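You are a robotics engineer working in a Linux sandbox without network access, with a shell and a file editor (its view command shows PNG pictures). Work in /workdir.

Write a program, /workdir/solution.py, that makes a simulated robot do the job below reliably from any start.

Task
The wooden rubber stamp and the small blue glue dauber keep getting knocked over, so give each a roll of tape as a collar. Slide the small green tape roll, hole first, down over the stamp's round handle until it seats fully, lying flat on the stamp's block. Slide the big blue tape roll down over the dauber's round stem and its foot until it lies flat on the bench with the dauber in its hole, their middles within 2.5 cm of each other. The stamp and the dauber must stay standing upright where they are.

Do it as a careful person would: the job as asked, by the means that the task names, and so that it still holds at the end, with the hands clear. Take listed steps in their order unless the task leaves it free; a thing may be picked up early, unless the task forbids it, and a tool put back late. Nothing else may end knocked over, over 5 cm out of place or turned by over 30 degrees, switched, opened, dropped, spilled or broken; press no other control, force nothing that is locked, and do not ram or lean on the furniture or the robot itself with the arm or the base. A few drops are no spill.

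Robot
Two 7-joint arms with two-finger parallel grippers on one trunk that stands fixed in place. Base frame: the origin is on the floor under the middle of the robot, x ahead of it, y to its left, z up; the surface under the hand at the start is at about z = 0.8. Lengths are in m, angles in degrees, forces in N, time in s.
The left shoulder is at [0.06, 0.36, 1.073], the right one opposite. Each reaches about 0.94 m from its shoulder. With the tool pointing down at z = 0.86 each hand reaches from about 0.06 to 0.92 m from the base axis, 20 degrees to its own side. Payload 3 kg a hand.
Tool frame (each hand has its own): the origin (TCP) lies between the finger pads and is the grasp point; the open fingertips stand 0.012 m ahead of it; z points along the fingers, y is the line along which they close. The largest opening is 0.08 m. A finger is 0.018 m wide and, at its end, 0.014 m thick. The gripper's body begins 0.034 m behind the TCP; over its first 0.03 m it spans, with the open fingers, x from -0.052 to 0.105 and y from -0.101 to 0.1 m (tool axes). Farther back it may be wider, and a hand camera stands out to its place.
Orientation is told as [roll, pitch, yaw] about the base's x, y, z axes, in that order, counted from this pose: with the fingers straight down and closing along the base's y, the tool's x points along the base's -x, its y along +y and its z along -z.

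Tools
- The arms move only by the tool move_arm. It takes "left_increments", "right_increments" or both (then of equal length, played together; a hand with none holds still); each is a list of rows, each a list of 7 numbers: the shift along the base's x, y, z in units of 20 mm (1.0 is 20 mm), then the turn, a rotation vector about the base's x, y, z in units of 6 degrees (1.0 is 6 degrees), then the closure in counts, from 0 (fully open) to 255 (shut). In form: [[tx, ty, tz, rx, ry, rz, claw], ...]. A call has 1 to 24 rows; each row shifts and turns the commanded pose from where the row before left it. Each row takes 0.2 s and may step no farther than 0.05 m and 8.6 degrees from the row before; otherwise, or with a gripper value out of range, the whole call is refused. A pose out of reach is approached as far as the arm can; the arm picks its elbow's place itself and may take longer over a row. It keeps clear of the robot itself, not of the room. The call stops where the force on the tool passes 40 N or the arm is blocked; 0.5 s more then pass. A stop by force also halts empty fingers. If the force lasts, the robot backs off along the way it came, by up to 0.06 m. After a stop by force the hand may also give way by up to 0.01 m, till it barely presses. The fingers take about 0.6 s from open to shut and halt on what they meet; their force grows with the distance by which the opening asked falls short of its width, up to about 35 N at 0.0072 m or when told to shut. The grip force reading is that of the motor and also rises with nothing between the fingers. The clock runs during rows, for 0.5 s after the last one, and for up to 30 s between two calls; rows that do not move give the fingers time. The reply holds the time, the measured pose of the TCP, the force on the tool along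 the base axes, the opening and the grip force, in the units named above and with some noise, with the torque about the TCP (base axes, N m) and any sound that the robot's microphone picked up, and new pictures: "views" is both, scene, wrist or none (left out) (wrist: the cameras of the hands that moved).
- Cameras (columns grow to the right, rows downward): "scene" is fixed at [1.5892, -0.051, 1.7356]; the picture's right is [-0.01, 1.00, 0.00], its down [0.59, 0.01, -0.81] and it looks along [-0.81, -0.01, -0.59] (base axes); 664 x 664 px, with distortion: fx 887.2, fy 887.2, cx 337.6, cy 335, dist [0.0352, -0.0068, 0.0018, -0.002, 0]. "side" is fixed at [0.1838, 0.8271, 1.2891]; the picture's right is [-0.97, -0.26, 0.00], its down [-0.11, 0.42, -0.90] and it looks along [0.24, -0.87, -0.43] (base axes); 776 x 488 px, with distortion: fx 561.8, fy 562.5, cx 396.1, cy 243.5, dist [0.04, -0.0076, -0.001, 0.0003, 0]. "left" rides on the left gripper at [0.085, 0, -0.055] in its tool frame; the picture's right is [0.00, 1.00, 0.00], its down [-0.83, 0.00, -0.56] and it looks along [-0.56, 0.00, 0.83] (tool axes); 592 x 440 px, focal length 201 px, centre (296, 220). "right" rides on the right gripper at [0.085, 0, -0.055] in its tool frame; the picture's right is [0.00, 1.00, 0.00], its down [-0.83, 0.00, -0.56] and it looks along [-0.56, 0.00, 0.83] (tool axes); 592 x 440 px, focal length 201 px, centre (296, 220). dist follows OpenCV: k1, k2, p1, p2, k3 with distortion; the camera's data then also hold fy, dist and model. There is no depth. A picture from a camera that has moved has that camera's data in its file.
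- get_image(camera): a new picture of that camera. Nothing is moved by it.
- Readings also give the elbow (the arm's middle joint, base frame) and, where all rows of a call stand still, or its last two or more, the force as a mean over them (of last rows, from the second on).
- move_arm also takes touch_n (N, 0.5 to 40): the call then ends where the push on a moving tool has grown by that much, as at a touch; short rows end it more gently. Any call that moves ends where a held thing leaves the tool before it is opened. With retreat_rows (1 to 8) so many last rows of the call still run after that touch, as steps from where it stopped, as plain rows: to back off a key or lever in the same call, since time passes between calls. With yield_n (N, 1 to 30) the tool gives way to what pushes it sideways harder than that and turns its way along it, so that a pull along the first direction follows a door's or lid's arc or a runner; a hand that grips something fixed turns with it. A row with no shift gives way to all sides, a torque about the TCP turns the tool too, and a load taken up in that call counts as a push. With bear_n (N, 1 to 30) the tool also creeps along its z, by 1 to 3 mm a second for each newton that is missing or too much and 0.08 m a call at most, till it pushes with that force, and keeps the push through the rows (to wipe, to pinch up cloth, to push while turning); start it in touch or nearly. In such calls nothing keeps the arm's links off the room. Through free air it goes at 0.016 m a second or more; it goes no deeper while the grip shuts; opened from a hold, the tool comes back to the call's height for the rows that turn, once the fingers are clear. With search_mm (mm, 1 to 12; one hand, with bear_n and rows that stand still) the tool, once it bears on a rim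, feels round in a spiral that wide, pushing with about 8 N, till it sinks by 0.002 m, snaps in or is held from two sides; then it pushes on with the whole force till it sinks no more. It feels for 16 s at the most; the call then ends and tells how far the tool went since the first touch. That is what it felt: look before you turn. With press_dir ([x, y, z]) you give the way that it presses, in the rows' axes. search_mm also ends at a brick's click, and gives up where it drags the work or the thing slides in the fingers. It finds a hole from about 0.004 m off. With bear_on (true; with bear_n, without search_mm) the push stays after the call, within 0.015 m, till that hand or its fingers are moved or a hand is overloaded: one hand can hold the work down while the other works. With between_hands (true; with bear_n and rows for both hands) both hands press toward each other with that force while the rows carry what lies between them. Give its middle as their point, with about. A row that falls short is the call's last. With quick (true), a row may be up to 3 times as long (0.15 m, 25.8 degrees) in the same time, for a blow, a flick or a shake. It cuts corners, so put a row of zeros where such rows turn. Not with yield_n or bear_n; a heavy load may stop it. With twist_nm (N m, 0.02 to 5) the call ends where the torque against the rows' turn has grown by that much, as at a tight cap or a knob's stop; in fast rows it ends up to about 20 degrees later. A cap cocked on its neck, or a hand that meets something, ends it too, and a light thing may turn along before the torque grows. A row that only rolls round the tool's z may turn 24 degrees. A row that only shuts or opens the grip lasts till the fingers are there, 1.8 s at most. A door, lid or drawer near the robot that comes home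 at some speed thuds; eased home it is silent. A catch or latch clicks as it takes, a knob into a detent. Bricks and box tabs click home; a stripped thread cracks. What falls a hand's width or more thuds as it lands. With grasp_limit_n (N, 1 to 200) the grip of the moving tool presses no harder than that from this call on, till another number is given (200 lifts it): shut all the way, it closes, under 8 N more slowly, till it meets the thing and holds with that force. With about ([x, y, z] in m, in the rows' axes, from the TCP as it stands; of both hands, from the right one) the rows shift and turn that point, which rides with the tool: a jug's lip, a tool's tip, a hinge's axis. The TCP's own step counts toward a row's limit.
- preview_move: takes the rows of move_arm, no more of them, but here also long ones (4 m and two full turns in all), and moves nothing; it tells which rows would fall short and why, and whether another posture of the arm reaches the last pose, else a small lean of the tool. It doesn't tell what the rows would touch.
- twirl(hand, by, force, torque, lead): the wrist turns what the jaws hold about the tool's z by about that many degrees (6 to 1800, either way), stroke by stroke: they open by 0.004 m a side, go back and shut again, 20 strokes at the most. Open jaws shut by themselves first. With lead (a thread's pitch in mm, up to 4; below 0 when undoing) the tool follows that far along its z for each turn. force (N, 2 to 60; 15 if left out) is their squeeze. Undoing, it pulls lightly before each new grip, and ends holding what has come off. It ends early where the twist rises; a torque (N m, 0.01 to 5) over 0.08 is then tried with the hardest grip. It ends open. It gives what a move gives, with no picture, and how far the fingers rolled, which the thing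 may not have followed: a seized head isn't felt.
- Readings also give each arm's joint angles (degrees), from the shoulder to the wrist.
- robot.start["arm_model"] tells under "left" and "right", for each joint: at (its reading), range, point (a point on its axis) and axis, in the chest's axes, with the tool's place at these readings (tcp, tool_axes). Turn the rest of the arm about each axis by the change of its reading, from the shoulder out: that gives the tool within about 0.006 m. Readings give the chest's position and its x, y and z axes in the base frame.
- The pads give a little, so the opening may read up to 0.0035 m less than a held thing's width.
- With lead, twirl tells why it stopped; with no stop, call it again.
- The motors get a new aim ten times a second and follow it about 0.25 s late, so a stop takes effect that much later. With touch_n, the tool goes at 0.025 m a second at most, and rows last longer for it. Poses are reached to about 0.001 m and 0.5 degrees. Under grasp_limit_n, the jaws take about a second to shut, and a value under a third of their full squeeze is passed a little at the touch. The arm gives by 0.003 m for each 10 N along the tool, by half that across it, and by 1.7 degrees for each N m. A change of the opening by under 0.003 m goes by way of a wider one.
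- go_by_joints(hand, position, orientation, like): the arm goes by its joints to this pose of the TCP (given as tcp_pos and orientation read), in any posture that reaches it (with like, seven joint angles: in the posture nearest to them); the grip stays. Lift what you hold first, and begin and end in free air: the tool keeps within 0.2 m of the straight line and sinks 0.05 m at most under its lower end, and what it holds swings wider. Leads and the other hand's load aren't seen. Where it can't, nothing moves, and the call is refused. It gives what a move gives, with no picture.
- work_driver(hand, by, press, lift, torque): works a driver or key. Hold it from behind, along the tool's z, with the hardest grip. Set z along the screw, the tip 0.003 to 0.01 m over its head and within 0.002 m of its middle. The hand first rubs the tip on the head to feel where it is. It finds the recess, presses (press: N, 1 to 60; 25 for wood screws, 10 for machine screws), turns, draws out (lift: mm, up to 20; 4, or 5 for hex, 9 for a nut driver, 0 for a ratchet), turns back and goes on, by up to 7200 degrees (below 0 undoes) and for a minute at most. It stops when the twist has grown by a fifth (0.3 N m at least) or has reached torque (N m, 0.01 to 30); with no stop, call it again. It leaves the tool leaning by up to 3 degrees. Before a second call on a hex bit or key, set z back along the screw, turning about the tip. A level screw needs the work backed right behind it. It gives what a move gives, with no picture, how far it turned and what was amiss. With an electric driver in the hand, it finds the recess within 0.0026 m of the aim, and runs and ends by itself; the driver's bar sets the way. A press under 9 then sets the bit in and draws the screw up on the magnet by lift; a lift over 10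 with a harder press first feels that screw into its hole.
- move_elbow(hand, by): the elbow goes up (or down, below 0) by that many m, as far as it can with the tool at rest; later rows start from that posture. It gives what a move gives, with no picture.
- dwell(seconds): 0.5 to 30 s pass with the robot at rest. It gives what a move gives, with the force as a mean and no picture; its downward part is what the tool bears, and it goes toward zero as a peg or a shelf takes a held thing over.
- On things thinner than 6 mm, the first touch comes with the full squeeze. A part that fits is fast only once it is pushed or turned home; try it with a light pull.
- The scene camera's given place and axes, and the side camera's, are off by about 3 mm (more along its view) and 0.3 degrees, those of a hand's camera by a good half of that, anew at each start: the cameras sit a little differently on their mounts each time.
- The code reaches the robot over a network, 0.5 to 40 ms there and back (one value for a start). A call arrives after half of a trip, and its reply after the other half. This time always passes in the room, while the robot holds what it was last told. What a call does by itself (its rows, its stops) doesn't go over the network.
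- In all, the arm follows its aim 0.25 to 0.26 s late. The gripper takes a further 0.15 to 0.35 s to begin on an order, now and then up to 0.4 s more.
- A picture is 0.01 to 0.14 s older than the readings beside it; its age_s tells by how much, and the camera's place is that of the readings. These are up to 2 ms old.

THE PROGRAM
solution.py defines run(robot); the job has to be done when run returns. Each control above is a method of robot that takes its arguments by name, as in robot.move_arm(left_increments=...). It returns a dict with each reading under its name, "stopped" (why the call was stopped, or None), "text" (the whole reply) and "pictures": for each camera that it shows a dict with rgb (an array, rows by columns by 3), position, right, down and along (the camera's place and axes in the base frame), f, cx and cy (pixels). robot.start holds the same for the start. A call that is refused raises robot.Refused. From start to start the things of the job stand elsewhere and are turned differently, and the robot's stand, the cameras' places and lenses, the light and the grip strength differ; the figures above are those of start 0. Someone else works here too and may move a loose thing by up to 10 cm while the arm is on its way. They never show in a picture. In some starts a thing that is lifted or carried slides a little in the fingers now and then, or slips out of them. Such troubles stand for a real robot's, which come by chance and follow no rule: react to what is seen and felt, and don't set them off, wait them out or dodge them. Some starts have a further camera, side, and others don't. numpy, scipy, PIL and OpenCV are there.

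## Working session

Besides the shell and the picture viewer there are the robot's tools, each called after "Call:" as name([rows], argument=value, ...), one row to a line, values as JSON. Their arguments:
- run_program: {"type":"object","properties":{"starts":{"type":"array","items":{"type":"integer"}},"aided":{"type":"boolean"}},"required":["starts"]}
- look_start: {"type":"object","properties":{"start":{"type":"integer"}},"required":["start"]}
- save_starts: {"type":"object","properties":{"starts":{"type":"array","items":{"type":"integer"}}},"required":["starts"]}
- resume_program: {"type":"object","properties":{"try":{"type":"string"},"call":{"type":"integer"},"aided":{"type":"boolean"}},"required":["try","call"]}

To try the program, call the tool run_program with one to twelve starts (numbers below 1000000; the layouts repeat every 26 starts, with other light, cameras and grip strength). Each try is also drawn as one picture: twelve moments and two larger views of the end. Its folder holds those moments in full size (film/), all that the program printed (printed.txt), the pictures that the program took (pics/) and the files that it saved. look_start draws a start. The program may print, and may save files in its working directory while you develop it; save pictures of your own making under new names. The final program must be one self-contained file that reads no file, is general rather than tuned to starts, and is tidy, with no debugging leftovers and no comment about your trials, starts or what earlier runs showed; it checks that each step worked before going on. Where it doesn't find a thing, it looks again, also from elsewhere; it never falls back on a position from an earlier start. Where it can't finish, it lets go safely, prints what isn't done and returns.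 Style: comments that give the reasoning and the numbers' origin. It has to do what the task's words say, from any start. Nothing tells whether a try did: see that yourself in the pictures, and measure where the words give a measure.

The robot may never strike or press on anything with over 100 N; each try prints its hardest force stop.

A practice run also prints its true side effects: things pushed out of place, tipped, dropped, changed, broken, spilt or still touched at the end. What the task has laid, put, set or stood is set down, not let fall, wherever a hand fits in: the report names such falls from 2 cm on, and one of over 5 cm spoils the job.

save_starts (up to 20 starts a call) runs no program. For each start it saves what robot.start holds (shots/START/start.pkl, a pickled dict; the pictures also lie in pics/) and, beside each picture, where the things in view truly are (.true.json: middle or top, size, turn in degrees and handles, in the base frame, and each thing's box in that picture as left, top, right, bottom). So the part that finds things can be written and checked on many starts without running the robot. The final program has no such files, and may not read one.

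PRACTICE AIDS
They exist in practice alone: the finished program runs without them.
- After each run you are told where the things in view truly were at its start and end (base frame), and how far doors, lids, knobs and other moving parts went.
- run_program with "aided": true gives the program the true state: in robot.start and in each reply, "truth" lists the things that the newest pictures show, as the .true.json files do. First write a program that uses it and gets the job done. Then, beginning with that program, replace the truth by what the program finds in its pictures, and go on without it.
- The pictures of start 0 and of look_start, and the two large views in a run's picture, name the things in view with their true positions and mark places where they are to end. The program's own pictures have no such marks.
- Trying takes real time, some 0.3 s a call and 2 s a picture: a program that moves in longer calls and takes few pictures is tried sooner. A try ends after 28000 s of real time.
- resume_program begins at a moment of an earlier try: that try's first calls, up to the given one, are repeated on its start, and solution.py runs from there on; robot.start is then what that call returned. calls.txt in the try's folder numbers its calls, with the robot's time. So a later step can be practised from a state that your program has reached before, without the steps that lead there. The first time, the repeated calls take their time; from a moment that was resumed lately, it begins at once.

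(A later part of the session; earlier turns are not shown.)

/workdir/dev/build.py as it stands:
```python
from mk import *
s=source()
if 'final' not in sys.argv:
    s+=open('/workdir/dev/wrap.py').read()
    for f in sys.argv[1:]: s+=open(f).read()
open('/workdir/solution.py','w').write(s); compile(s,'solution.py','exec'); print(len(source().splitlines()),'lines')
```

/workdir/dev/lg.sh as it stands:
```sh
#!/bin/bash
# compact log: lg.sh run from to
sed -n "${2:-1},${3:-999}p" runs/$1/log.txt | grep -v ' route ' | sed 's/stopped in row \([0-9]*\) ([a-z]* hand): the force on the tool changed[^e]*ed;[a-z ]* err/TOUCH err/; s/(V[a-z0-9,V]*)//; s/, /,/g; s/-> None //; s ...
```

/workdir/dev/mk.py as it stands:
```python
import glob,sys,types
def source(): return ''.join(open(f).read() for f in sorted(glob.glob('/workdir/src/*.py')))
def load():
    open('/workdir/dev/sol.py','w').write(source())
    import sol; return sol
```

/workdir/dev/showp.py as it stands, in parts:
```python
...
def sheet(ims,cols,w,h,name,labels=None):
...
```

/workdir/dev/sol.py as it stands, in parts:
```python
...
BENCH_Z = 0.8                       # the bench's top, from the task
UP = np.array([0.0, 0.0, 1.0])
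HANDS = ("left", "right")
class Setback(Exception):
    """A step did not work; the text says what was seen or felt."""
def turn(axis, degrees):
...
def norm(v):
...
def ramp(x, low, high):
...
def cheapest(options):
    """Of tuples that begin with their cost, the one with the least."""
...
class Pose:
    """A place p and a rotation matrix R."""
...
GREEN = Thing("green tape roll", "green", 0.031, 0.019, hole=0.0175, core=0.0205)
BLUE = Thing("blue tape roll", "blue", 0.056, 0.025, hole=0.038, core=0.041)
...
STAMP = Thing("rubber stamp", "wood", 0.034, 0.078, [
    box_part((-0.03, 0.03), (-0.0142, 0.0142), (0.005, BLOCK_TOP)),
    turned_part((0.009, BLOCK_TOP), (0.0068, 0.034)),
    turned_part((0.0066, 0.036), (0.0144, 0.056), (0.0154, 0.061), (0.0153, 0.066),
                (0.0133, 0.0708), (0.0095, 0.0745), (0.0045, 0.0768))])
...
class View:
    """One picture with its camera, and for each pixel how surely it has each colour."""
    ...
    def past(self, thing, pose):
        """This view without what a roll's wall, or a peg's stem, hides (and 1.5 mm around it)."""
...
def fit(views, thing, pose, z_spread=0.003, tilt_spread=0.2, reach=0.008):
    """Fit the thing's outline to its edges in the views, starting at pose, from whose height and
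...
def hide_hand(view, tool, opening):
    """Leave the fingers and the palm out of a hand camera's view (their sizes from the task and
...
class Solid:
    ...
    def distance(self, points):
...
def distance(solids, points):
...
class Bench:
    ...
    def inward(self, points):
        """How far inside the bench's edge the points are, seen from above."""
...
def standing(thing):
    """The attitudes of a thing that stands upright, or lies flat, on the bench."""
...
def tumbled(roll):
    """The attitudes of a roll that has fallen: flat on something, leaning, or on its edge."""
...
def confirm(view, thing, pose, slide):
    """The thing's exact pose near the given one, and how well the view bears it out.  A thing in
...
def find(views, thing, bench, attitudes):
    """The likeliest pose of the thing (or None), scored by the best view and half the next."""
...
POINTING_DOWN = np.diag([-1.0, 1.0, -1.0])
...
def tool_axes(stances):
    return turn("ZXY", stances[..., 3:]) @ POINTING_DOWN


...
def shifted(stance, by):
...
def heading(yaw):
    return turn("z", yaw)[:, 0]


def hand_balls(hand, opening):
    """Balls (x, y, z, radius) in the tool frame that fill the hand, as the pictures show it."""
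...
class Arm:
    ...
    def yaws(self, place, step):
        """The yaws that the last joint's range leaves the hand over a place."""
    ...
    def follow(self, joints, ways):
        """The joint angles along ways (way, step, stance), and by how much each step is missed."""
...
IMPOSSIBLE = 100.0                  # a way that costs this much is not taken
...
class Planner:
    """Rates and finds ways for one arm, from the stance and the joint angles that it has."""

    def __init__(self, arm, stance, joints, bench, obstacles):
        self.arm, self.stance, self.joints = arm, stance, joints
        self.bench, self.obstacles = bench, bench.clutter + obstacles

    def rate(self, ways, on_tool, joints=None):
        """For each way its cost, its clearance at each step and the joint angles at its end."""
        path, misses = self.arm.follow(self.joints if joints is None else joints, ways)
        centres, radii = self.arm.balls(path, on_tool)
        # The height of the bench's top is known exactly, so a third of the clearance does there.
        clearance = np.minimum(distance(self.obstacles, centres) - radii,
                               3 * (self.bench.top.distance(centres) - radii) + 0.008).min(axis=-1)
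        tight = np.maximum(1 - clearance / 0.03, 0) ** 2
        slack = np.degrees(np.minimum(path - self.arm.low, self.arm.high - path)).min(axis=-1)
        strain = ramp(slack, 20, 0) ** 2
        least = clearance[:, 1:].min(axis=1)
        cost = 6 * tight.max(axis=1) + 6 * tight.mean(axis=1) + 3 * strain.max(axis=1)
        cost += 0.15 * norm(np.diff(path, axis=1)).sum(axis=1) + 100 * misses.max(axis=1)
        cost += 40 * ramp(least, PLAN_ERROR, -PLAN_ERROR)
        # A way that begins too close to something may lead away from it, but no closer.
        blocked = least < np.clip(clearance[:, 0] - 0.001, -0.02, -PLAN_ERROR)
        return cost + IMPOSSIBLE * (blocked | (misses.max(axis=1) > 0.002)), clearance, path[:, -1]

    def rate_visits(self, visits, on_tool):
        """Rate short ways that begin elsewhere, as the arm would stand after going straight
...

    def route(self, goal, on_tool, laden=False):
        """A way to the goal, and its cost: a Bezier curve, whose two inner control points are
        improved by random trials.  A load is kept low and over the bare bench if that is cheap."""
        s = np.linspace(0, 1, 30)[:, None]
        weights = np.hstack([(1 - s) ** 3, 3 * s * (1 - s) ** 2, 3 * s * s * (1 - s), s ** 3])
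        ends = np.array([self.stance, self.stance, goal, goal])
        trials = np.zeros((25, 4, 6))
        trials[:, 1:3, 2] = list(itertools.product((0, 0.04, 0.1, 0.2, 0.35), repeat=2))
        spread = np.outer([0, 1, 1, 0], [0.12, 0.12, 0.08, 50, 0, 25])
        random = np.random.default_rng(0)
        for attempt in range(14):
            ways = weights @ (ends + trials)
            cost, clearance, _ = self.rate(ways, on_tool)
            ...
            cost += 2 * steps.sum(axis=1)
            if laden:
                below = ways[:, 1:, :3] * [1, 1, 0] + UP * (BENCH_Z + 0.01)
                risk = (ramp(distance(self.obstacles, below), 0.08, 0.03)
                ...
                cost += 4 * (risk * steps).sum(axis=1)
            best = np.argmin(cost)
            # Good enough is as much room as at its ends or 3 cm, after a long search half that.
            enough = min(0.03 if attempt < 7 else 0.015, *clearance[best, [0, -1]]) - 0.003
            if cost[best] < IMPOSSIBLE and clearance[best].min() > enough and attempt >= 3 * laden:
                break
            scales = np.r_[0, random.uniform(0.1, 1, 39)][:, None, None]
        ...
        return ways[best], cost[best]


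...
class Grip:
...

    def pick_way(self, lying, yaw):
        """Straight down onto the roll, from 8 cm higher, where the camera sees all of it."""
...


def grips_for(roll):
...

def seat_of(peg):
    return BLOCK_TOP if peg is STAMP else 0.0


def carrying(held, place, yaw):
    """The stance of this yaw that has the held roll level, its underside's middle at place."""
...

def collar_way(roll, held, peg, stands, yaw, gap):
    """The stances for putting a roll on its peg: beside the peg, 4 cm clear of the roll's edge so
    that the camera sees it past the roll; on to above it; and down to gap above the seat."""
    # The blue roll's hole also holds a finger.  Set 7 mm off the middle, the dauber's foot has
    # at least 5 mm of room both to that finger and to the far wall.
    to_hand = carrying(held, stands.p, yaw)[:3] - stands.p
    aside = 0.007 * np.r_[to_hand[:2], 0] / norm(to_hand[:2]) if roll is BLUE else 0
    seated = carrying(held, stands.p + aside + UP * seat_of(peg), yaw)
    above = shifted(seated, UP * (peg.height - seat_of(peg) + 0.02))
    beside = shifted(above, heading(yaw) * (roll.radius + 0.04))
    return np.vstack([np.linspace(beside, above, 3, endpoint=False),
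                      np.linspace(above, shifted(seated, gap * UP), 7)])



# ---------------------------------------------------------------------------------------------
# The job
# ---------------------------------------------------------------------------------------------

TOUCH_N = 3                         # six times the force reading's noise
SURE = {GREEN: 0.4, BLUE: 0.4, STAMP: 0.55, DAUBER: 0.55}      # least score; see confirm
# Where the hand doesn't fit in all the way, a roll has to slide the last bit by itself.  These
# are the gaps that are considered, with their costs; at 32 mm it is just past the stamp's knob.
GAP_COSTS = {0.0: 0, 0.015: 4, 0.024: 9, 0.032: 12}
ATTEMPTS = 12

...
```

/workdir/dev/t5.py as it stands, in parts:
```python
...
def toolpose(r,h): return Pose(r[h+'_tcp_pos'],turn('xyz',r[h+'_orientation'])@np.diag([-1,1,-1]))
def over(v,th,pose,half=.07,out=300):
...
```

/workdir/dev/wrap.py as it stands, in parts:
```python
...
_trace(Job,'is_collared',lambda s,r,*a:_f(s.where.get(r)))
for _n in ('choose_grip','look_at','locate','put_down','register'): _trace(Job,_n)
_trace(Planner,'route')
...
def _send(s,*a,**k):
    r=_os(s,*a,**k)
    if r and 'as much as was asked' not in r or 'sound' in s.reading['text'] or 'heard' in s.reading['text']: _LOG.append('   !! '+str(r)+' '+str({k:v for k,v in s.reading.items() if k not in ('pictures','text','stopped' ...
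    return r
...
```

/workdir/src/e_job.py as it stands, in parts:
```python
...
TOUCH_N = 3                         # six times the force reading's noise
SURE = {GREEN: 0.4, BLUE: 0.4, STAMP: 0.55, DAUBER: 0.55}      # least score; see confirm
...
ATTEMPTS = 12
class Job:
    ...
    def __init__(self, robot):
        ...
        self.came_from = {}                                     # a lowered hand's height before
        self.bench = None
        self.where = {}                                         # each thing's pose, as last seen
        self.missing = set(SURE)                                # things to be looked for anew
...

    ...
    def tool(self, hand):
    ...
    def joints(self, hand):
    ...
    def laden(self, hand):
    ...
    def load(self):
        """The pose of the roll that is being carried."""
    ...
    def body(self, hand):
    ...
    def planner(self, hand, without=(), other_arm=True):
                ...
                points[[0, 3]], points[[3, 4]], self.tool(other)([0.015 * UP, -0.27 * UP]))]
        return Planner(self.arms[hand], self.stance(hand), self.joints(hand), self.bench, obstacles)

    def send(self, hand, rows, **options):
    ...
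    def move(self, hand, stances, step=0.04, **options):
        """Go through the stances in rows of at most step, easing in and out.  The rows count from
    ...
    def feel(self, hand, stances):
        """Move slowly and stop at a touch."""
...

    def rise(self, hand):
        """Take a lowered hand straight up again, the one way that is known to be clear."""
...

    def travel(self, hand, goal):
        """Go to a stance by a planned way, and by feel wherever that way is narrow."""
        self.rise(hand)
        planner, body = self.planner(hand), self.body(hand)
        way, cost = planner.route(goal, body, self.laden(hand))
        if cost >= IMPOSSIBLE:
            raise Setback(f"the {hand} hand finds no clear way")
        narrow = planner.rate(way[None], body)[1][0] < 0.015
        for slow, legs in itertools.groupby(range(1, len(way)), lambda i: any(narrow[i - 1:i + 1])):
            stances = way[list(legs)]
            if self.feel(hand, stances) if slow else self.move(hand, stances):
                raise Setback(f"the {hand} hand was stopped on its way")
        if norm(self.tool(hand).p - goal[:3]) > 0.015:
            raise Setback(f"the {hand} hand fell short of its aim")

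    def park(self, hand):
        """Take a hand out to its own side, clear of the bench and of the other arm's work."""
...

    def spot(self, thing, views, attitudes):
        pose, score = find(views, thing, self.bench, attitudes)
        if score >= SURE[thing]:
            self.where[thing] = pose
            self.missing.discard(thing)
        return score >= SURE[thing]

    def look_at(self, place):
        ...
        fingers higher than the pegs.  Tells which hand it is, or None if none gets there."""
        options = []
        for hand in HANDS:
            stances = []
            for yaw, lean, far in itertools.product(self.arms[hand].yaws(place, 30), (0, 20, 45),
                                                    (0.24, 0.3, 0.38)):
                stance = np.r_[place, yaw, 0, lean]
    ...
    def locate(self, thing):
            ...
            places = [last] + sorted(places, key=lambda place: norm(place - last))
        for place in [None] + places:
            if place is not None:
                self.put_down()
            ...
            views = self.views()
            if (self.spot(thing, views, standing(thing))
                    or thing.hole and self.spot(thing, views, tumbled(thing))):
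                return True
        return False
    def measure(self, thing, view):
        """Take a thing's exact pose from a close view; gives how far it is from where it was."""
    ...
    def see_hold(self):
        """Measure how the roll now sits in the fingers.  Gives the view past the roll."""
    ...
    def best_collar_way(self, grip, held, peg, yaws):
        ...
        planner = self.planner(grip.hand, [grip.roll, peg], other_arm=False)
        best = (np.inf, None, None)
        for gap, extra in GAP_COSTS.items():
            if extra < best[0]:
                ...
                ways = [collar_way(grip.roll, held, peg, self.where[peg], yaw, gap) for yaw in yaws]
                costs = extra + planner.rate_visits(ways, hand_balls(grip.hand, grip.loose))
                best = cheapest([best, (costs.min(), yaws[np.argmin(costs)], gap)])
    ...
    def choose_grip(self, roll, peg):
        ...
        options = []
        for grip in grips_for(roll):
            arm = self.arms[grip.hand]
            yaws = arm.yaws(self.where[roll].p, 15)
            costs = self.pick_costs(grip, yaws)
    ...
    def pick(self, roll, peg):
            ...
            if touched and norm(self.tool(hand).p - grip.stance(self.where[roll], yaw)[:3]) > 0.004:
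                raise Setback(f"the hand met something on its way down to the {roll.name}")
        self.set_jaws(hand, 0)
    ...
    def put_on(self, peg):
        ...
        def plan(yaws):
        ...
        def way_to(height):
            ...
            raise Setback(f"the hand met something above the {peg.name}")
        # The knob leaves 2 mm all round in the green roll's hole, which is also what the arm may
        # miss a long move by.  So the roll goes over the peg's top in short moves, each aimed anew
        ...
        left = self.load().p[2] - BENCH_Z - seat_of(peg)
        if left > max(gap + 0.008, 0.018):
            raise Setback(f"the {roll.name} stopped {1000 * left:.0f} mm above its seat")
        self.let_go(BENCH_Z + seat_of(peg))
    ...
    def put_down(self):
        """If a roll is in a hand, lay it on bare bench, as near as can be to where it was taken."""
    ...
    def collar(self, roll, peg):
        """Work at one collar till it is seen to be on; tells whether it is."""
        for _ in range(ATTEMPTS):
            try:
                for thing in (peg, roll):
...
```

```bash
cd /workdir; cat > dev/rv.py <<'EOF'
from t5 import *
def rview(run,i):
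    tag,c,pic,r=pickle.load(open(f'/workdir/runs/{run}/pics.pkl','rb'))[i]
    v=View(c,pic)
    if c in HANDS: hide_hand(v,toolpose(r,c),r[c+'_opening']); v.origin+=toolpose(r,c).R@r['mount'][c]
    return v
EOF
cat > dev/z11.py <<'EOF'
from rv import *
ims=[]
for run,i,p,yaw in (('010_start0',23,(.8173,-.3373),179),('010_start22',12,(.5872,-.409),9),('010_start18',47,(.8415,-.0799),145),('010_start7',12,(.5505,-.2447),-73)):
    v=rview(run,i); st=Pose([*p,.8],turn('z',yaw)); w=v.past(STAMP,st); g=Pose([*p,.8165])
    for u in (v,w):
        a,s=confirm(u,GREEN,g,.015); b,q=fit([u],GREEN,Pose([*a.p[:2],.8165]),.004,.2); print(run,a.p.round(4),round(a.tilt,1),round(s,2),'flat',b.p.round(4),round(q,2))
    ims+=[over(w,GREEN,a,.05,300),over(v,GREEN,b,.05,300)]
sheet(ims,4,300,300,'/workdir/dev/s.jpg')
EOF
python3 dev/z11.py
```

```text
010_start0 [ 0.8159 -0.3367  0.8173] 2.5 0.9 flat [ 0.8153 -0.3365  0.8169] 0.99
010_start0 [ 0.8167 -0.3366  0.8183] 6.3 0.9 flat [ 0.8153 -0.3367  0.8172] 1.0
010_start22 [ 0.586  -0.4098  0.8189] 3.9 0.86 flat [ 0.5849 -0.4102  0.8177] 0.94
010_start22 [ 0.5843 -0.4115  0.8181] 7.7 0.91 flat [ 0.5853 -0.4101  0.8184] 1.0
010_start18 [ 0.8402 -0.0794  0.8176] 6.2 0.7 flat [ 0.8396 -0.0791  0.8173] 0.88
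010_start18 [ 0.8403 -0.0793  0.8191] 5.6 0.86 flat [ 0.8396 -0.0792  0.8179] 0.99
010_start7 [ 0.5502 -0.2464  0.8178] 1.5 0.93 flat [ 0.5498 -0.2465  0.8175] 1.0
010_start7 [ 0.5507 -0.2467  0.818 ] 3.5 0.93 flat [ 0.5499 -0.2465  0.8176] 1.0
```

View /workdir/dev/s.jpg

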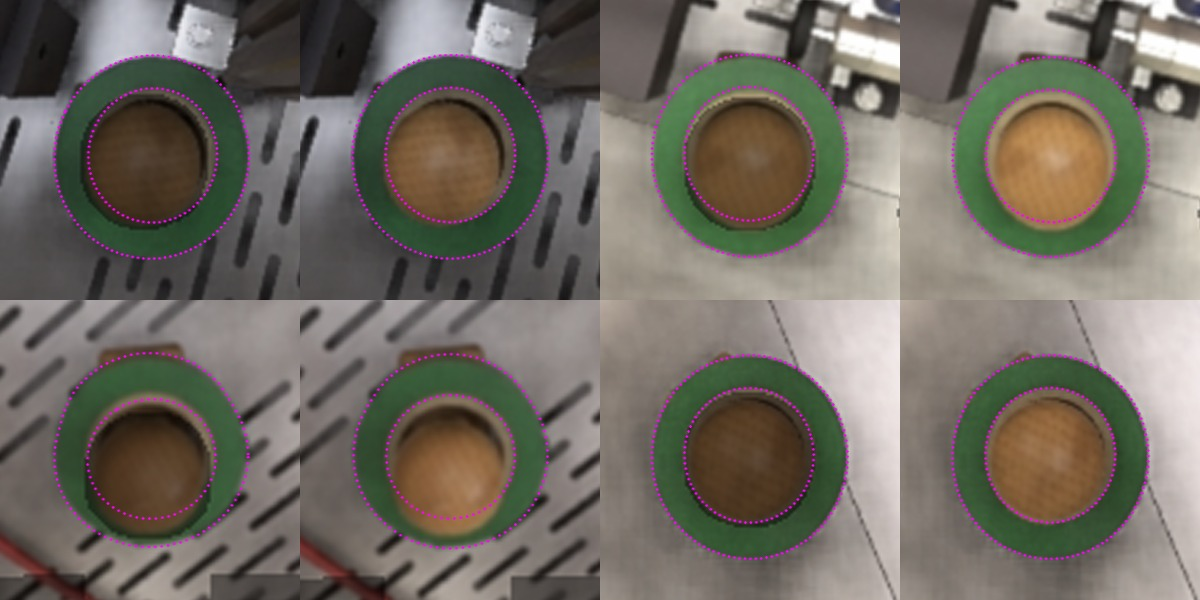

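```bash
cd /workdir; cat > dev/ed.py <<'EOF'
def sub(name, old, new):
    import glob
    path=glob.glob(f'/workdir/src/{name}*.py')[0] if '/' not in name else name
    s=open(path).read(); assert s.count(old)==1,(path,old,s.count(old)); open(path,'w').write(s.replace(old,new))
def between(name, a, b, new):
    import glob
    path=glob.glob(f'/workdir/src/{name}*.py')[0]
    s=open(path).read(); assert s.count(a)==1,(a,s.count(a)); i=s.index(a); j=s.index(b,i) if b else len(s)
    open(path,'w').write(s[:i]+new+s[j:])
EOF
cd dev; python3 - <<'EOF'
from ed import *
sub('d','''    """Rates and finds ways for one arm, from the stance and the joint angles that it has."""

    def __init__(self, arm, stance, joints, bench, obstacles):
        self.arm, self.stance, self.joints = arm, stance, joints
        self.bench, self.obstacles = bench, bench.clutter + obstacles
''','''    """Rates and finds ways for one arm, from the stance and the joint angles that it has.  snags
    are the stances in which its hand has met something that the plan of the bench doesn't show."""

    def __init__(self, arm, stance, joints, bench, obstacles, snags=()):
        self.arm, self.stance, self.joints = arm, stance, joints
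        self.bench, self.obstacles, self.snags = bench, bench.clutter + obstacles, snags

    def drop_risk(self, places):
        """How bad it would be to lose a roll at these places: 1 over other things, 5 beyond the
        bench's edge, and more from higher up than the stamp asks for."""
        below = places * [1, 1, 0] + UP * (BENCH_Z + 0.01)
        return (ramp(distance(self.obstacles, below), 0.08, 0.03)
                + 5 * ramp(self.bench.inward(below), 0.12, 0.0) ** 2
                + 8 * np.maximum(places[..., 2] - BENCH_Z - 0.1, 0))
''')
sub('d','''        # A way that begins too close''','''        if self.snags:
            apart = norm((ways[:, :, None] - self.snags) / [0.05, 0.05, 0.05, 15, 15, 15])
            cost += 30 * np.minimum(ramp(apart, 1, 0).sum(axis=2), 1).mean(axis=1)
        # A way that begins too close''')
sub('d','''    def route(self, goal, on_tool, laden=False):
        """A way to the goal, and its cost: a Bezier curve, whose two inner control points are
        improved by random trials.  A load is kept low and over the bare bench if that is cheap."""
''','''    def route(self, goal, on_tool, held=None):
        """A way to the goal, and its cost: a Bezier curve, whose two inner control points are
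        improved by random trials.  A held roll is kept low and over bare bench if that is cheap."""
''')
between('d','''            if laden:
''','''            best = np.argmin''','''            if held:
                risk = self.drop_risk(ways[..., :3] + tool_axes(ways) @ held.p)
                cost += 6 * (risk[:, 1:] * steps).sum(axis=1)
''')
sub('d','''            if cost[best] < IMPOSSIBLE and clearance[best].min() > enough and attempt >= 3 * laden:
''','''            if (cost[best] < IMPOSSIBLE and clearance[best].min() > enough
                    and attempt >= (5 if held else 0)):
''')
sub('d','''    return turn("ZXY", stances[..., 3:]) @ POINTING_DOWN''','''    turned = turn("ZXY", stances.reshape(-1, 6)[:, 3:])
    return turned.reshape(*stances.shape[:-1], 3, 3) @ POINTING_DOWN''')
sub('d','''    def pick_way(self''','''    def bite(self, held):
        """How much of the height of a roll that sits so in the hand lies between the pads."""
        x, _, z = held(np.outer(np.linspace(0, self.roll.height, 25), UP)).T
        return self.roll.height * np.mean((abs(x) < 0.011) & (z < 0.012))

    def pick_way(self''')
between('d','def collar_way',None,'''def collar_way(roll, held, peg, stands, yaw, gap):
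    """The stances that take a roll from 2 cm above its peg down to gap above its seat."""
    # The blue roll's hole also holds a finger.  Set 7 mm off the middle, the dauber's foot has
    # at least 5 mm of room both to that finger and to the far wall.
    to_hand = carrying(held, stands.p, yaw)[:3] - stands.p
    aside = 0.007 * np.r_[to_hand[:2], 0] / norm(to_hand[:2]) if roll is BLUE else 0
    low = carrying(held, stands.p + aside, yaw)
    return np.linspace(shifted(low, UP * (peg.height + 0.02)),
                       shifted(low, UP * (seat_of(peg) + gap)), 7)


def lookouts(roll, above):
    """Stances near the one above a peg from which the camera sees the peg past the roll, with
    their costs.  The best has the hand turned as it will be there, so that the camera's error is
    the same; the others are for cramped places."""
    options = []
    for swing, lean, lift in itertools.product((0, -15, 15, -30, 30, -50, 50),
                                               (max(above[5], 0), 10), (0, 0.04)):
        aside = heading(above[3] + swing) * (roll.radius + PAST_ROLL)
        stance = np.r_[above[:3] + aside + lift * UP, above[3] + swing, above[4], lean]
        options.append((abs(swing) / 4 + abs(lean - above[5]) / 10 + 40 * lift, stance))
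    return options


''')
sub('d','''def seat_of(peg):''','''PAST_ROLL = 0.04                    # a peg this far from a held roll's rim is in full view


def seat_of(peg):''')

sub('e','''        self.bench = None
''','''        self.snags = {hand: [] for hand in HANDS}               # see Planner
        self.bench = None
''')
sub('e','''        return Planner(self.arms[hand], self.stance(hand), self.joints(hand), self.bench, obstacles)
''','''        return Planner(self.arms[hand], self.stance(hand), self.joints(hand), self.bench, obstacles,
                       self.snags[hand])
''')
between('e','''    def rise(self''','''    def park(self''','''    def follow(self, hand, way, touch_n=TOUCH_N):
        """Go along a way, by feel wherever it is narrow.  Tells whether something stopped it."""
        narrow = self.planner(hand).rate(way[None], self.body(hand))[1][0] < 0.015
        for slow, legs in itertools.groupby(range(1, len(way)), lambda i: any(narrow[i - 1:i + 1])):
            pace = {"step": 0.005, "touch_n": touch_n} if slow else {}
            if self.move(hand, way[list(legs)], **pace):
                self.snags[hand].append(self.stance(hand))
                return True
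        return False

    def rise(self, hand):
        """Take a lowered hand straight up again, the one way that is known to be clear.  The
        higher limit for a touch allows for the weight of a roll that is being lifted."""
        if hand in self.came_from:
            low = self.stance(hand)
            high = shifted(low, (self.came_from[hand] - low[2]) * UP)
            stopped = self.follow(hand, np.linspace(low, high, 9), 2 * TOUCH_N)
            del self.came_from[hand]
            if stopped:
                raise Setback(f"the {hand} hand met something on its way up")

    def travel(self, hand, goal):
        """Go to a stance by a planned way.  If the hand is stopped, it backs off along that way."""
        self.rise(hand)
        held = self.held if self.laden(hand) else None
        way, cost = self.planner(hand).route(goal, self.body(hand), held)
        if cost >= IMPOSSIBLE:
            self.snags[hand].append(goal)
            raise Setback(f"the {hand} hand finds no clear way")
        if self.follow(hand, way):
            reached = np.argmin(norm(way[:, :3] - self.tool(hand).p))
            self.feel(hand, way[max(reached - 1, 0)::-1][:5])
            raise Setback(f"the {hand} hand was stopped on its way")
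        if norm(self.tool(hand).p - goal[:3]) > 0.015:
            self.snags[hand].append(goal)
            raise Setback(f"the {hand} hand fell short of its aim")

    def best_stance(self, hand, options):
        """Of (cost, stance) pairs the cheapest, once the room and reach there are counted in."""
        extra, stances = map(np.array, zip(*options))
        costs = extra + self.planner(hand, other_arm=False).rate_visits(
            np.stack([stances, stances], axis=1), self.body(hand))
        return costs.min(), stances[np.argmin(costs)]

''')
between('e','''        options = []
        for hand in HANDS:
            stances = []''','''        if cost >= IMPOSSIBLE:
            return None''','''        def options(hand):
            for yaw, lean, far in itertools.product(self.arms[hand].yaws(place, 30), (0, 20, 45),
                                                    (0.24, 0.3, 0.38)):
                stance = np.r_[place, yaw, 0, lean]
                aim = np.array([0.085, 0, -0.055]) + far * np.array([-0.56, 0, 0.83])
                yield 20 * far, shifted(stance, -tool_axes(stance) @ aim)

        cost, stance, hand = cheapest((*self.best_stance(hand, options(hand)), hand)
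                                      for hand in HANDS)
''')
sub('e','''    def spot(self, thing, views, attitudes):
        pose, score = find(views, thing, self.bench, attitudes)
        if score >= SURE[thing]:
            self.where[thing] = pose
            self.missing.discard(thing)
        return score >= SURE[thing]
''','''    def spot(self, thing, views, attitudes, doubt=0.0):
        """Search the views for a thing; tells whether it shows."""
        pose, score = find(views, thing, self.bench, attitudes)
        if score < SURE[thing] + doubt:
            return False
        self.where[thing] = pose
        self.missing.discard(thing)
        return True
''')
sub('e','''        for place in [None] + places:
''','''        for hand in HANDS:
            self.rise(hand)
        for place in [None] + places:
''')
sub('e','''            if (self.spot(thing, views, standing(thing))
                    or thing.hole and self.spot(thing, views, tumbled(thing))):
''','''            # Among the many ways for a roll to lie fallen, one fits a tray's rim fairly well.
            if (self.spot(thing, views, standing(thing))
                    or thing.hole and self.spot(thing, views, tumbled(thing), doubt=0.2)):
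''')
sub('e','''        best = (np.inf, None, None)
''','''        lookout = self.where[peg].p + (grip.roll.radius + PAST_ROLL) * heading(yaws)
        risk, best = planner.drop_risk(lookout), (np.inf, None, None)
''')
sub('e','costs = extra + planner.rate_visits(ways, hand_balls(grip.hand, grip.loose))','costs = extra + risk + planner.rate_visits(ways, hand_balls(grip.hand, grip.loose))')
sub('d','''    return turn("z", yaw)[:, 0]''','''    angle = np.radians(yaw)
    return np.stack([np.cos(angle), np.sin(angle), 0 * angle], axis=-1)''')
sub('e','''        for grip in grips_for(roll):
            arm = self.arms[grip.hand]
''','''        for grip in sorted(grips_for(roll), key=lambda grip: grip.cost):
            if options and grip.cost > cheapest(options)[0]:
                break
            arm = self.arms[grip.hand]
''')
sub('e','''                raise Setback(f"the hand met something on its way down''','''                self.snags[hand].append(self.stance(hand))
                raise Setback(f"the hand met something on its way down''')
between('e','''        self.rise(hand)
        self.see_hold()
''','''        # The knob leaves''','''        self.rise(hand)
        self.see_hold()
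        yaw, gap = plan(self.arms[hand].yaws(self.where[peg].p, 3))
        self.travel(hand, self.best_stance(hand, lookouts(roll, way_to(gap)[0]))[1])
        moved = self.measure(peg, self.see_hold())
        if moved > 0.02:
            raise Setback(f"the {peg.name} stands {1000 * moved:.0f} mm from where it was seen")
        if grip.bite(self.held) < 0.004:
            self.put_down()
            raise Setback(f"the {roll.name} had slid to the fingertips and was laid down")
        yaw, gap = plan(yaw + np.arange(-10, 11, 2))
        self.travel(hand, way_to(gap)[0])
''')
sub('e','''        if left > max(gap + 0.008, 0.018):
''','''        # A hand that is stopped early tries another way down first.  Only after two such stops may
        # the roll slide on by itself from as high as the knob.
        if left > (max(gap + 0.008, 0.018) if len(self.snags[hand]) < 2 else 0.042):
            self.snags[hand].append(self.stance(hand))
''')
sub('e','''        for _ in range(ATTEMPTS):
''','''        for snags in self.snags.values():
            snags.clear()
        for _ in range(ATTEMPTS):
''')
sub('/workdir/dev/wrap.py',"'put_down','register')","'put_down','best_stance')")
sub('/workdir/dev/wrap.py',"+' '+str({k:v for k,v in s.reading.items() if k not in ('pictures','text','stopped') and not k.startswith(('left','right','chest'))}))","[:75]+' '+str({k:v for k,v in s.reading.items() if k not in ('pictures','text') and not k.startswith(('left','right','chest','stopped'))}))")
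EOF
cd ..; python3 dev/build.py
```

```text
1394 lines
```

Call:
run_program(starts=[20,18,23,11])

```text
start 20: the program ran to its end; ended at 112 s after 61 calls; force stops 0; side effects: none; picture: runs/011_start20/film.png
truly, at the start (base frame, m): insulating tape middle [0.407, -0.3, 0.809], turned 36.0 degrees; rubber stamp middle [0.787, -0.309, 0.839], turned 81.0 degrees; masking tape middle [0.428, 0.378, 0.812], turned -74.0 degrees; steel bench top top [0.738, -0.075, 0.8], turned -90.0 degrees; blue glue dauber middle [0.481, -0.287, 0.826], turned -90.0 degrees; press platen middle [0.751, -0.443, 0.946], slid to -0.0 (shut 0.0, open 0.07); pine blank middle [0.669, -0.009, 0.834], turned -89.0 degrees; pine blank middle [0.67, -0.007, 0.822], turned -90.0 degrees; pine blank middle [0.672, -0.124, 0.834], turned -88.0 degrees; pine blank middle [0.67, -0.009, 0.81], turned -88.0 degrees; clamp pad middle [0.627, -0.534, 0.83], slid to -0.0 (shut 0.0, open 0.03); pine blank middle [0.671, -0.124, 0.822], turned -88.0 degrees; blue parts box middle [0.67, -0.066, 0.822], turned -90.0 degrees; cork pad middle [0.665, 0.144, 0.811], turned -90.0 degrees; cork pad middle [0.666, 0.142, 0.808], turned -93.0 degrees; cork pad middle [0.665, 0.145, 0.805], turned -88.0 degrees
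truly, at the end (base frame, m): insulating tape middle [0.784, -0.309, 0.826], turned -84.0 degrees; rubber stamp middle [0.787, -0.309, 0.839], turned 81.0 degrees; masking tape middle [0.488, -0.29, 0.812], turned 3.0 degrees; steel bench top top [0.738, -0.075, 0.8], turned -90.0 degrees
truly, parts that move: press platen slides from 0 (shut) to 70 (open) mm: -0 at the start, -0 to -0 on the way, -0 at the end; clamp pad slides from 0 (shut) to 30 (open) mm: -0 at the start, -0 to -0 on the way, -0 at the end; fittings drawer slides from 0 (shut) to 340 (open) mm: 0 at the start, 0 to 0 on the way, 0 at the end; packing drawer slides from 0 (shut) to 340 (open) mm: 0 at the start, 0 to 0 on the way, 0 at the end; black vacuum lever turns from -25 (shut) to 25 (open) degrees: -25 at the start, -25 to -25 on the way, -25 at the end; yellow clamp lever turns from -25 (shut) to 25 (open) degrees: -25 at the start, -25 to -25 on the way, -25 at the end; red press lever turns from -25 (shut) to 25 (open) degrees: -25 at the start, -25 to -25 on the way, -25 at the end; tools drawer slides from 0 (shut) to 340 (open) mm: 0 at the start, 0 to 0 on the way, 0 at the end
Done: the green tape roll around the rubber stamp.
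Done: the blue tape roll around the glue dauber.

start 18: the program ran to its end; ended at 217 s after 109 calls; force stops 0; side effects: none; picture: runs/011_start18/film.png
truly, at the start (base frame, m): insulating tape middle [0.525, -0.172, 0.809], turned -64.0 degrees; rubber stamp middle [0.84, -0.079, 0.839], turned 145.0 degrees; masking tape middle [0.406, 0.361, 0.812], turned -90.0 degrees; steel bench top top [0.688, 0.125, 0.8], turned -90.0 degrees; press platen middle [0.701, -0.243, 0.946], slid to -0.0 (shut 0.0, open 0.07); clamp pad middle [0.577, -0.334, 0.83], slid to -0.0 (shut 0.0, open 0.03); cork pad middle [0.615, 0.348, 0.811], turned -90.0 degrees; cork pad middle [0.616, 0.346, 0.808], turned -93.0 degrees; grooved pine coaster middle [0.719, -0.365, 0.864], turned -90.0 degrees; pine blank middle [0.619, 0.195, 0.834], turned -89.0 degrees; cork pad middle [0.616, 0.349, 0.805], turned -88.0 degrees; green cork tray middle [0.615, 0.348, 0.809], turned -90.0 degrees; pine blank middle [0.62, 0.197, 0.822], turned -91.0 degrees; pine blank middle [0.62, 0.195, 0.81], turned -88.0 degrees; pine blank middle [0.622, 0.08, 0.834], turned -88.0 degrees; grooved pine coaster middle [0.605, 0.488, 0.806], turned -82.0 degrees
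truly, at the end (base frame, m): insulating tape middle [0.846, -0.08, 0.826], turned -75.0 degrees; rubber stamp middle [0.841, -0.079, 0.839], turned 145.0 degrees; masking tape middle [0.325, 0.101, 0.812], turned 80.0 degrees; steel bench top top [0.688, 0.125, 0.8], turned -90.0 degrees
truly, parts that move: press platen slides from 0 (shut) to 70 (open) mm: -0 at the start, -0 to -0 on the way, -0 at the end; clamp pad slides from 0 (shut) to 30 (open) mm: -0 at the start, -0 to -0 on the way, -0 at the end; black vacuum lever turns from -25 (shut) to 25 (open) degrees: -25 at the start, -25 to -25 on the way, -25 at the end; fittings drawer slides from 0 (shut) to 340 (open) mm: 0 at the start, 0 to 0 on the way, 0 at the end; transfer pusher slides from 0 (shut) to 122 (open) mm: -0 at the start, -0 to -0 on the way, -0 at the end; packing drawer slides from 0 (shut) to 340 (open) mm: 0 at the start, 0 to 0 on the way, 0 at the end; yellow clamp lever turns from -25 (shut) to 25 (open) degrees: -25 at the start, -25 to -25 on the way, -25 at the end; red press lever turns from -25 (shut) to 25 (open) degrees: -25 at the start, -25 to -25 on the way, -25 at the end
Setback: the green tape roll has slipped out of the fingers.
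Setback: the green tape roll has slipped out of the fingers.
Done: the green tape roll around the rubber stamp.
Done: the blue tape roll around the glue dauber.

start 23: the program ran to its end; ended at 104 s after 59 calls; force stops 0; side effects: none; picture: runs/011_start23/film.png
truly, at the start (base frame, m): insulating tape middle [0.508, -0.185, 0.809], turned -48.0 degrees; rubber stamp middle [0.858, -0.133, 0.839], turned 45.0 degrees; masking tape middle [0.41, 0.33, 0.812], turned 166.0 degrees; steel bench top top [0.788, -0.025, 0.8], turned -90.0 degrees; pine blank middle [0.722, -0.084, 0.834], turned -88.0 degrees; blue glue dauber middle [0.492, -0.003, 0.826], turned -90.0 degrees; pine blank middle [0.721, -0.084, 0.822], turned -88.0 degrees; pine blank middle [0.722, -0.084, 0.81], turned -90.0 degrees; cork pad middle [0.715, 0.184, 0.811], turned -90.0 degrees; cork pad middle [0.716, 0.182, 0.808], turned -93.0 degrees; cork pad middle [0.715, 0.185, 0.805], turned -88.0 degrees; green cork tray middle [0.715, 0.184, 0.809], turned -90.0 degrees; pine blank middle [0.719, 0.031, 0.834], turned -89.0 degrees; blue parts box middle [0.72, -0.026, 0.822], turned -90.0 degrees; pine blank middle [0.72, 0.033, 0.822], turned -91.0 degrees; press platen middle [0.801, -0.393, 0.946], slid to -0.0 (shut 0.0, open 0.07)
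truly, at the end (base frame, m): insulating tape middle [0.858, -0.134, 0.826], turned 154.0 degrees; rubber stamp middle [0.858, -0.133, 0.839], turned 45.0 degrees; masking tape middle [0.486, -0.003, 0.812], turned 85.0 degrees; steel bench top top [0.788, -0.025, 0.8], turned -90.0 degrees
truly, parts that move: press platen slides from 0 (shut) to 70 (open) mm: -0 at the start, -0 to -0 on the way, -0 at the end; clamp pad slides from 0 (shut) to 30 (open) mm: -0 at the start, -0 to -0 on the way, -0 at the end; packing drawer slides from 0 (shut) to 340 (open) mm: 0 at the start, 0 to 0 on the way, 0 at the end; black vacuum lever turns from -25 (shut) to 25 (open) degrees: -25 at the start, -25 to -25 on the way, -25 at the end; yellow clamp lever turns from -25 (shut) to 25 (open) degrees: -25 at the start, -25 to -25 on the way, -25 at the end; red press lever turns from -25 (shut) to 25 (open) degrees: -25 at the start, -25 to -25 on the way, -25 at the end; blue transfer lever turns from -25 (shut) to 25 (open) degrees: -25 at the start, -25 to -25 on the way, -25 at the end; tools drawer slides from 0 (shut) to 340 (open) mm: 0 at the start, 0 to 0 on the way, 0 at the end
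Done: the green tape roll around the rubber stamp.
Done: the blue tape roll around the glue dauber.

start 11: the program ran to its end; ended at 96 s after 59 calls; force stops 0; side effects: none; picture: runs/011_start11/film.png
truly, at the start (base frame, m): insulating tape middle [0.275, -0.241, 0.809], turned 127.0 degrees; rubber stamp middle [0.756, -0.104, 0.839], turned -90.0 degrees; masking tape middle [0.31, 0.183, 0.812], turned 4.0 degrees; steel bench top top [0.638, 0.075, 0.8], turned -90.0 degrees; press platen middle [0.651, -0.293, 0.946], slid to -0.0 (shut 0.0, open 0.07); clamp pad middle [0.527, -0.384, 0.83], slid to -0.0 (shut 0.0, open 0.03); blue glue dauber middle [0.403, 0.226, 0.826], turned -90.0 degrees; cork pad middle [0.565, 0.297, 0.811], turned -90.0 degrees; pine blank middle [0.572, 0.029, 0.834], turned -88.0 degrees; cork pad middle [0.566, 0.295, 0.808], turned -93.0 degrees; pine blank middle [0.569, 0.144, 0.834], turned -89.0 degrees; cork pad middle [0.565, 0.298, 0.805], turned -88.0 degrees; green cork tray middle [0.565, 0.297, 0.809], turned -90.0 degrees; pine blank middle [0.571, 0.029, 0.822], turned -88.0 degrees; pine blank middle [0.57, 0.146, 0.822], turned -91.0 degrees; pine blank middle [0.572, 0.029, 0.81], turned -90.0 degrees
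truly, at the end (base frame, m): insulating tape middle [0.754, -0.108, 0.826], turned -154.0 degrees; rubber stamp middle [0.756, -0.104, 0.839], turned -90.0 degrees; masking tape middle [0.406, 0.232, 0.812], turned 2.0 degrees; steel bench top top [0.638, 0.075, 0.8], turned -90.0 degrees; clear acrylic offcut middle [0.444, -0.654, 0.755], turned -108.0 degrees; short grey plastic strip middle [0.52, -0.668, 0.808], turned -90.0 degrees; long grey plastic bar middle [0.52, -0.731, 0.809], turned -90.0 degrees
truly, parts that move: press platen slides from 0 (shut) to 70 (open) mm: -0 at the start, -0 to -0 on the way, -0 at the end; clamp pad slides from 0 (shut) to 30 (open) mm: -0 at the start, -0 to -0 on the way, -0 at the end; fittings drawer slides from 0 (shut) to 340 (open) mm: 0 at the start, 0 to 0 on the way, 0 at the end; packing drawer slides from 0 (shut) to 340 (open) mm: 0 at the start, 0 to 0 on the way, 0 at the end; black vacuum lever turns from -25 (shut) to 25 (open) degrees: -25 at the start, -25 to -25 on the way, -25 at the end; yellow clamp lever turns from -25 (shut) to 25 (open) degrees: -25 at the start, -25 to -25 on the way, -25 at the end; red press lever turns from -25 (shut) to 25 (open) degrees: -25 at the start, -25 to -25 on the way, -25 at the end; blue transfer lever turns from -25 (shut) to 25 (open) degrees: -25 at the start, -25 to -25 on the way, -25 at the end
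Done: the green tape roll around the rubber stamp.
Done: the blue tape roll around the glue dauber.
```

```bash
cd /workdir; cat > dev/sm.sh <<'EOF'
#!/bin/bash
# sm.sh run tfrom tto [pattern]
dev/lg.sh $1 1 2000 200 | awk -v a=${2:-0} -v b=${3:-9999} '{ if ($1 ~ /^[0-9]/) t=$1; if (t>=a && t<=b) print }' | grep -E "${4:-see_hold|EXC|!!|set_jaws [a-z]* 0 |choose|True|TOUCH|spot|\.plan|best_st|look_at|put_down|measure [rg][ul]}" | sed 's/P\[\([^]]*\)\]/\1/g; s/((\[0.0,0.0,1.0\],[0-9.]*))//' | cut -c1-150
EOF
chmod +x dev/sm.sh; dev/sm.sh 011_start20 0 70 | tail -n +5; dev/sm.sh 011_start20 40 66 move; echo; dev/sm.sh 011_start18 0 150| tail -n +5; echo; dev/sm.sh 011_start11 0 58| tail -n +5
```

```text
 0.0 choose_grip green rubber -> (Grip(right,25,0),174.6,2.258) [7.2s]
 37.5 set_jaws right 0 o0.06 34.8N F[0.0,0.1,-0.4]
 39.9 see_hold -> Vright7 -0.0079,-0.0021,0.0182/t155 0.4072,-0.2975,0.8807/t0
 .plan (23.75,54.73,0.032)
 39.9 best_stance right [28] -> (3.685,[0.826,-0.253,0.918,54.731,0.161,10.0]) 
 49.1 see_hold -> Vright8 -0.0081,-0.0019,0.0177/t155 0.8289,-0.2507,0.8985/t16
 49.1 measure rubber Vright8 -> 0.004626 0.7889,-0.3093,0.7999/t0
 .plan (18.93,54.73,0.032)
 52.2 see_hold -> Vright9 -0.0073,-0.002,0.0179/t155 0.7885,-0.3092,0.8976/t1
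 53.8 see_hold -> Vright10 -0.0074,-0.0019,0.0176/t155 0.7888,-0.3093,0.8836/t0
 55.0 see_hold -> Vright11 -0.0072,-0.0019,0.018/t155 0.7896,-0.3093,0.8746/t0
 62.7 is_collared green rubber -> True 0.7856,-0.3099,0.8178/t2
 62.7 choose_grip blue glue -> (Grip(right,0,1),-11.27,0.4662) 
 49.1 move right [0.826,-0.253,0.918,54.731,0.161,10.0] err[-1.0,-0.7,-0.4] F[0.3,0.1,-0.5] o0.06 
 52.2 move right [0.788,-0.308,0.917,54.731,0.411,25.307] err[-0.1,0.9,-0.5] F[0.3,0.7,0.6] o0.06 
 53.8 move right ([0.788,-0.307,0.902,54.731,0.178,25.144]) err[-0.2,-0.3,0.4] F[-0.5,0.3,-0.4] o0.06 
 55.0 move right ([0.788,-0.308,0.894,54.731,0.25,25.221]) err[1.0,0.2,-0.0] F[0.2,-0.5,-0.4] o0.06 
 56.1 move right ([0.788,-0.307,0.887,54.731,0.247,25.046]) err[0.0,-0.3,-0.2] F[0.5,0.4,-0.7] o0.06 
 57.8 move right ([0.788,-0.307,0.868,54.731,0.247,25.046]) err[-0.4,-0.1,0.3] F[0.3,0.3,0.0] o0.06 
 62.7 move right [0.788,-0.308,0.917,54.645,0.543,25.201] err[-0.3,0.3,1.2] F[0.0,0.4,-0.4] o0.0699 

 0.0 choose_grip green rubber -> (Grip(left,40,0),-198.6,1.279) [6.7s]
 40.6 set_jaws left 0 o0.0595 30.9N F[0.8,-0.1,1.3]
 !! stopped in row 3 (left hand): the held thing left the tool; the commanded p {'t': 44.4}
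 47.6 move left [0.522,-0.171,0.898,-198.536,-0.077,39.7] -> EXC the green tape roll has slipped out of the fingers err[0.3,0.3,-0.7] F[1.0,-0.2,-0.5]
 48.4 spot green  -> True 0.5213,-0.1706,0.8003/t0
 48.4 locate green -> True 
 48.4 choose_grip green rubber -> (Grip(left,45,0),-199,0.6076) [7.4s]
 66.2 set_jaws left 0 o0.0593 31.0N F[0.2,0.8,0.5]
 !! stopped in row 1 (left hand): the held thing left the tool; the commanded p {'t': 70.6}
 73.9 move left [0.572,-0.118,0.898,-192.771,0.213,44.8] -> EXC the green tape roll has slipped out of the fingers err[-54.7,-52.2,1.5] F[-0.1,0.5,-0.
 73.9 put_down -> EXC the green tape roll has slipped out of the fingers [1.4s]
 73.9 see_hold -> EXC the green tape roll has slipped out of the fingers -0.0099,-0.0008,0.0154/t135 [1.4s]
 73.9 spot green  -> True 0.5239,-0.1724,0.7998/t2
 73.9 locate green -> True 
 73.9 choose_grip green rubber -> (Grip(left,45,0),-198.9,0.8253) [6.9s]
 91.3 set_jaws left 0 o0.0594 30.7N F[0.1,-0.4,0.3]
 94.2 see_hold -> Vleft22 -0.0097,0.0005,0.0153/t135 0.5241,-0.1732,0.8795/t0
 .plan (5.747,-212.5,0)
 94.2 best_stance left [28] -> (4.811,[0.788,-0.025,0.916,-227.456,-0.064,44.641]) 
 99.5 see_hold -> Vleft23 -0.0097,0.0008,0.0158/t135 0.7923,-0.0275,0.9001/t0
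 99.5 measure rubber Vleft23 -> 0.001227 0.839,-0.0789,0.8004/t0
 .plan (5.494,-210.5,0)
 104.3 see_hold -> Vleft24 -0.0139,0.0007,0.0178/t131 0.8374,-0.0773,0.8938/t4
 105.8 see_hold -> Vleft25 -0.0136,0.0008,0.018/t131 0.8389,-0.0791,0.8837/t0
 107.0 see_hold -> Vleft26 -0.0135,0.0005,0.0179/t131 0.8387,-0.0784,0.8755/t2
 !! stopped in row 15 (left hand): the arm was blocked (forearm on something ou {'t': 111.7,'the left forearm leant on something,up to 45 N': '','hard
 118.3 is_collared green rubber -> True 0.8449,-0.0796,0.8176/t0
 118.3 choose_grip blue glue -> (Grip(right,15,1),244.5,0.8886) [1.3s]

 0.0 choose_grip green rubber -> (Grip(right,25,0),27.84,1.791) [4.2s]
 26.7 set_jaws right 0 o0.0604 36.8N F[0.3,0.4,0.5]
 28.9 see_hold -> Vright7 -0.0075,-0.0011,0.0187/t155 0.2757,-0.2417,0.8806/t0
 .plan (1.407,106.8,0.009)
 28.9 best_stance right [28] -> (0.6887,[0.732,-0.041,0.918,106.837,0.175,25.416]) 
 37.8 see_hold -> Vright8 -0.0072,-0.0006,0.0189/t155 0.7331,-0.0426,0.8996/t0
 37.8 measure rubber Vright8 -> 0.006284 0.7563,-0.1042,0.8007/t0
 .plan (1.288,106.8,0.009)
 40.2 see_hold -> Vright9 -0.0076,-0.0011,0.0188/t155 0.7564,-0.1032,0.8989/t0
 41.8 see_hold -> Vright10 -0.0076,-0.001,0.0189/t155 0.7563,-0.1045,0.8827/t0
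 42.8 see_hold -> Vright11 -0.0071,-0.001,0.0185/t155 0.7563,-0.1041,0.8756/t0
 51.4 is_collared green rubber -> True 0.755,-0.1085,0.8167/t1
 51.4 choose_grip blue glue -> (Grip(right,0,1),155.2,0.2596) 
```

```bash
cd /workdir; grep -h '!!' runs/01*/log.txt | grep -v 'held thing' | cut -c1-400; dev/sm.sh 011_start18 99 119 'move|route|jaws'; grep -n 'forearm' runs/011_start18/calls.txt | cut -c1-500; cat dev/t12.py | head -12; sed -n 14,60p dev/ov.py; ls runs/011_start18/film
```

```text
   !! stopped in row 15 (left hand): the arm was blocked (forearm on something ou {'t': 111.7, 'the left forearm leant on something, up to 45 N': '', 'hardest press of base, trunk or arm so far': '45 N', 'stops so far': 1}
 99.5 move left [0.788,-0.025,0.916,-227.456,-0.064,44.641] err[2.1,1.4,2.6] F[-0.3,-0.1,-0.4] o0.0594 
 103.0 move left [0.835,-0.074,0.92,-214.095,0.09,45.908] err[-0.7,-1.4,-1.8] F[-0.2,0.1,0.4] o0.0594 
 104.3 move left [0.836,-0.076,0.917,-210.456,0.091,44.704] err[-0.4,0.8,-0.3] F[-0.2,-0.4,0.1] o0.0594 
 105.8 move left ([0.836,-0.076,0.906,-210.456,-0.715,48.804]) err[-0.2,-0.1,0.2] F[-0.5,-0.5,0.2] o0.0594 
 107.0 move left ([0.835,-0.076,0.898,-210.456,-0.799,48.717]) err[-0.5,0.3,-0.0] F[-1.0,-0.1,-0.6] o0.0594 
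 108.2 move left ([0.835,-0.076,0.89,-210.456,1.136,49.077]) err[0.5,-0.6,-0.2] F[0.1,0.2,-0.7] o0.0594 
 113.3 move left ([0.835,-0.076,0.835,-210.456,1.136,49.077]) -> stopped in row 15 (left hand): the arm was blocked (forearm on something outside); th
 114.8 set_jaws left 0.07 o0.0704 0.0N F[0.0,0.3,-1.1]
 117.5 move left [0.841,-0.076,0.893,-210.121,1.336,50.519] err[-0.5,0.6,-2.4] F[-0.9,0.8,0.2] o0.0704 
 118.3 move left [0.841,-0.076,0.916,-210.121,1.336,50.519] err[0.6,-0.4,-1.7] F[0.5,0.8,-1.5] o0.0704 
from t7 import *
ON='wall rpost fpost table leg bins block plate feet feeder hopper post cable cnc valve levers odds pcyl cross platen ccyl pipe bh1 bh2 bh3 bh4'.split()+['hose%d'%i for i in range(15)]+['tray']*10+['thing']*9
BN=['finger']*24+['palm']*27+['box']*2+['cam']*3+['l7','bump','l6','l6','W','Wo','f1','f2','f3','f4','f5','elbow']
for s in (eval(sys.argv[1]) if __name__=='__main__' else []):
    st=start(s); T=alltruth(s); R,o=frame(s); tr,_=find_trays(sviews(s)); B=Bench(Pose(o,R),tr)
    T.setdefault('blue glue dauber',dict(centre=[.4,.1,.826],yaw=90))
    P={th:Pose(np.array(T[n]['centre'])-th.middle,turn('z',0 if th.hole else T[n]['yaw'])) for n,th in NM.items()}
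    print(s,'origin',o[:2],{t.name[:5]:B.plan.inverse()(P[t].p)[:2].round(3).tolist() for t in P})
    for h in HANDS:
      A=Arm(h,st); q0=np.radians(st[h+'_joint angles']); s0=stance_of(toolpose(st,h),0)
      for lean in (65,55,45,40,35,25,12,0,-12):
        g=Grip(GREEN,h,lean,0); ys=A.yaws(P[STAMP].p,3)
            C=s.pose(box_part(*[(-h,h) for h in s.half]))
            for i in range(8):
                for k in (1,2,4):
                    if not i&k: line(C[i],C[i|k])
def runviews(d):
    P=pickle.load(open(f'runs/{d}/pics.pkl','rb')); s=int(d.split('start')[1]); R,o=frame(s%26); return P,Pose(o,R)
if __name__=='__main__':
    ims=[];lab=[]
    for d,idx in eval(sys.argv[1]):
        P,F=runviews(d); B=Bench(F,F*Pose([-.081,5,0]))
        for i in idx:
            v=View(P[i][1],P[i][2]); im=cv2.resize((255*(P[i][2]['rgb'][30:370,96:496]/255)**.7).astype('u1'),None,fx=1.65,fy=1.65,interpolation=cv2.INTER_CUBIC)
            if len(sys.argv)<3: wire(v,im,B.clutter[:-10],1.65,(96,30))
            ims.append(im); lab.append(f'{d[9:]}:{i}')
    sheet(ims,3,660,561,'dev/s.jpg',lab)
00_0s.png
01_27s.png
02_48s.png
03_58s.png
04_74s.png
05_90s.png
06_112s.png
07_125s.png
08_154s.png
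09_173s.png
10_203s.png
11_217s.png
```

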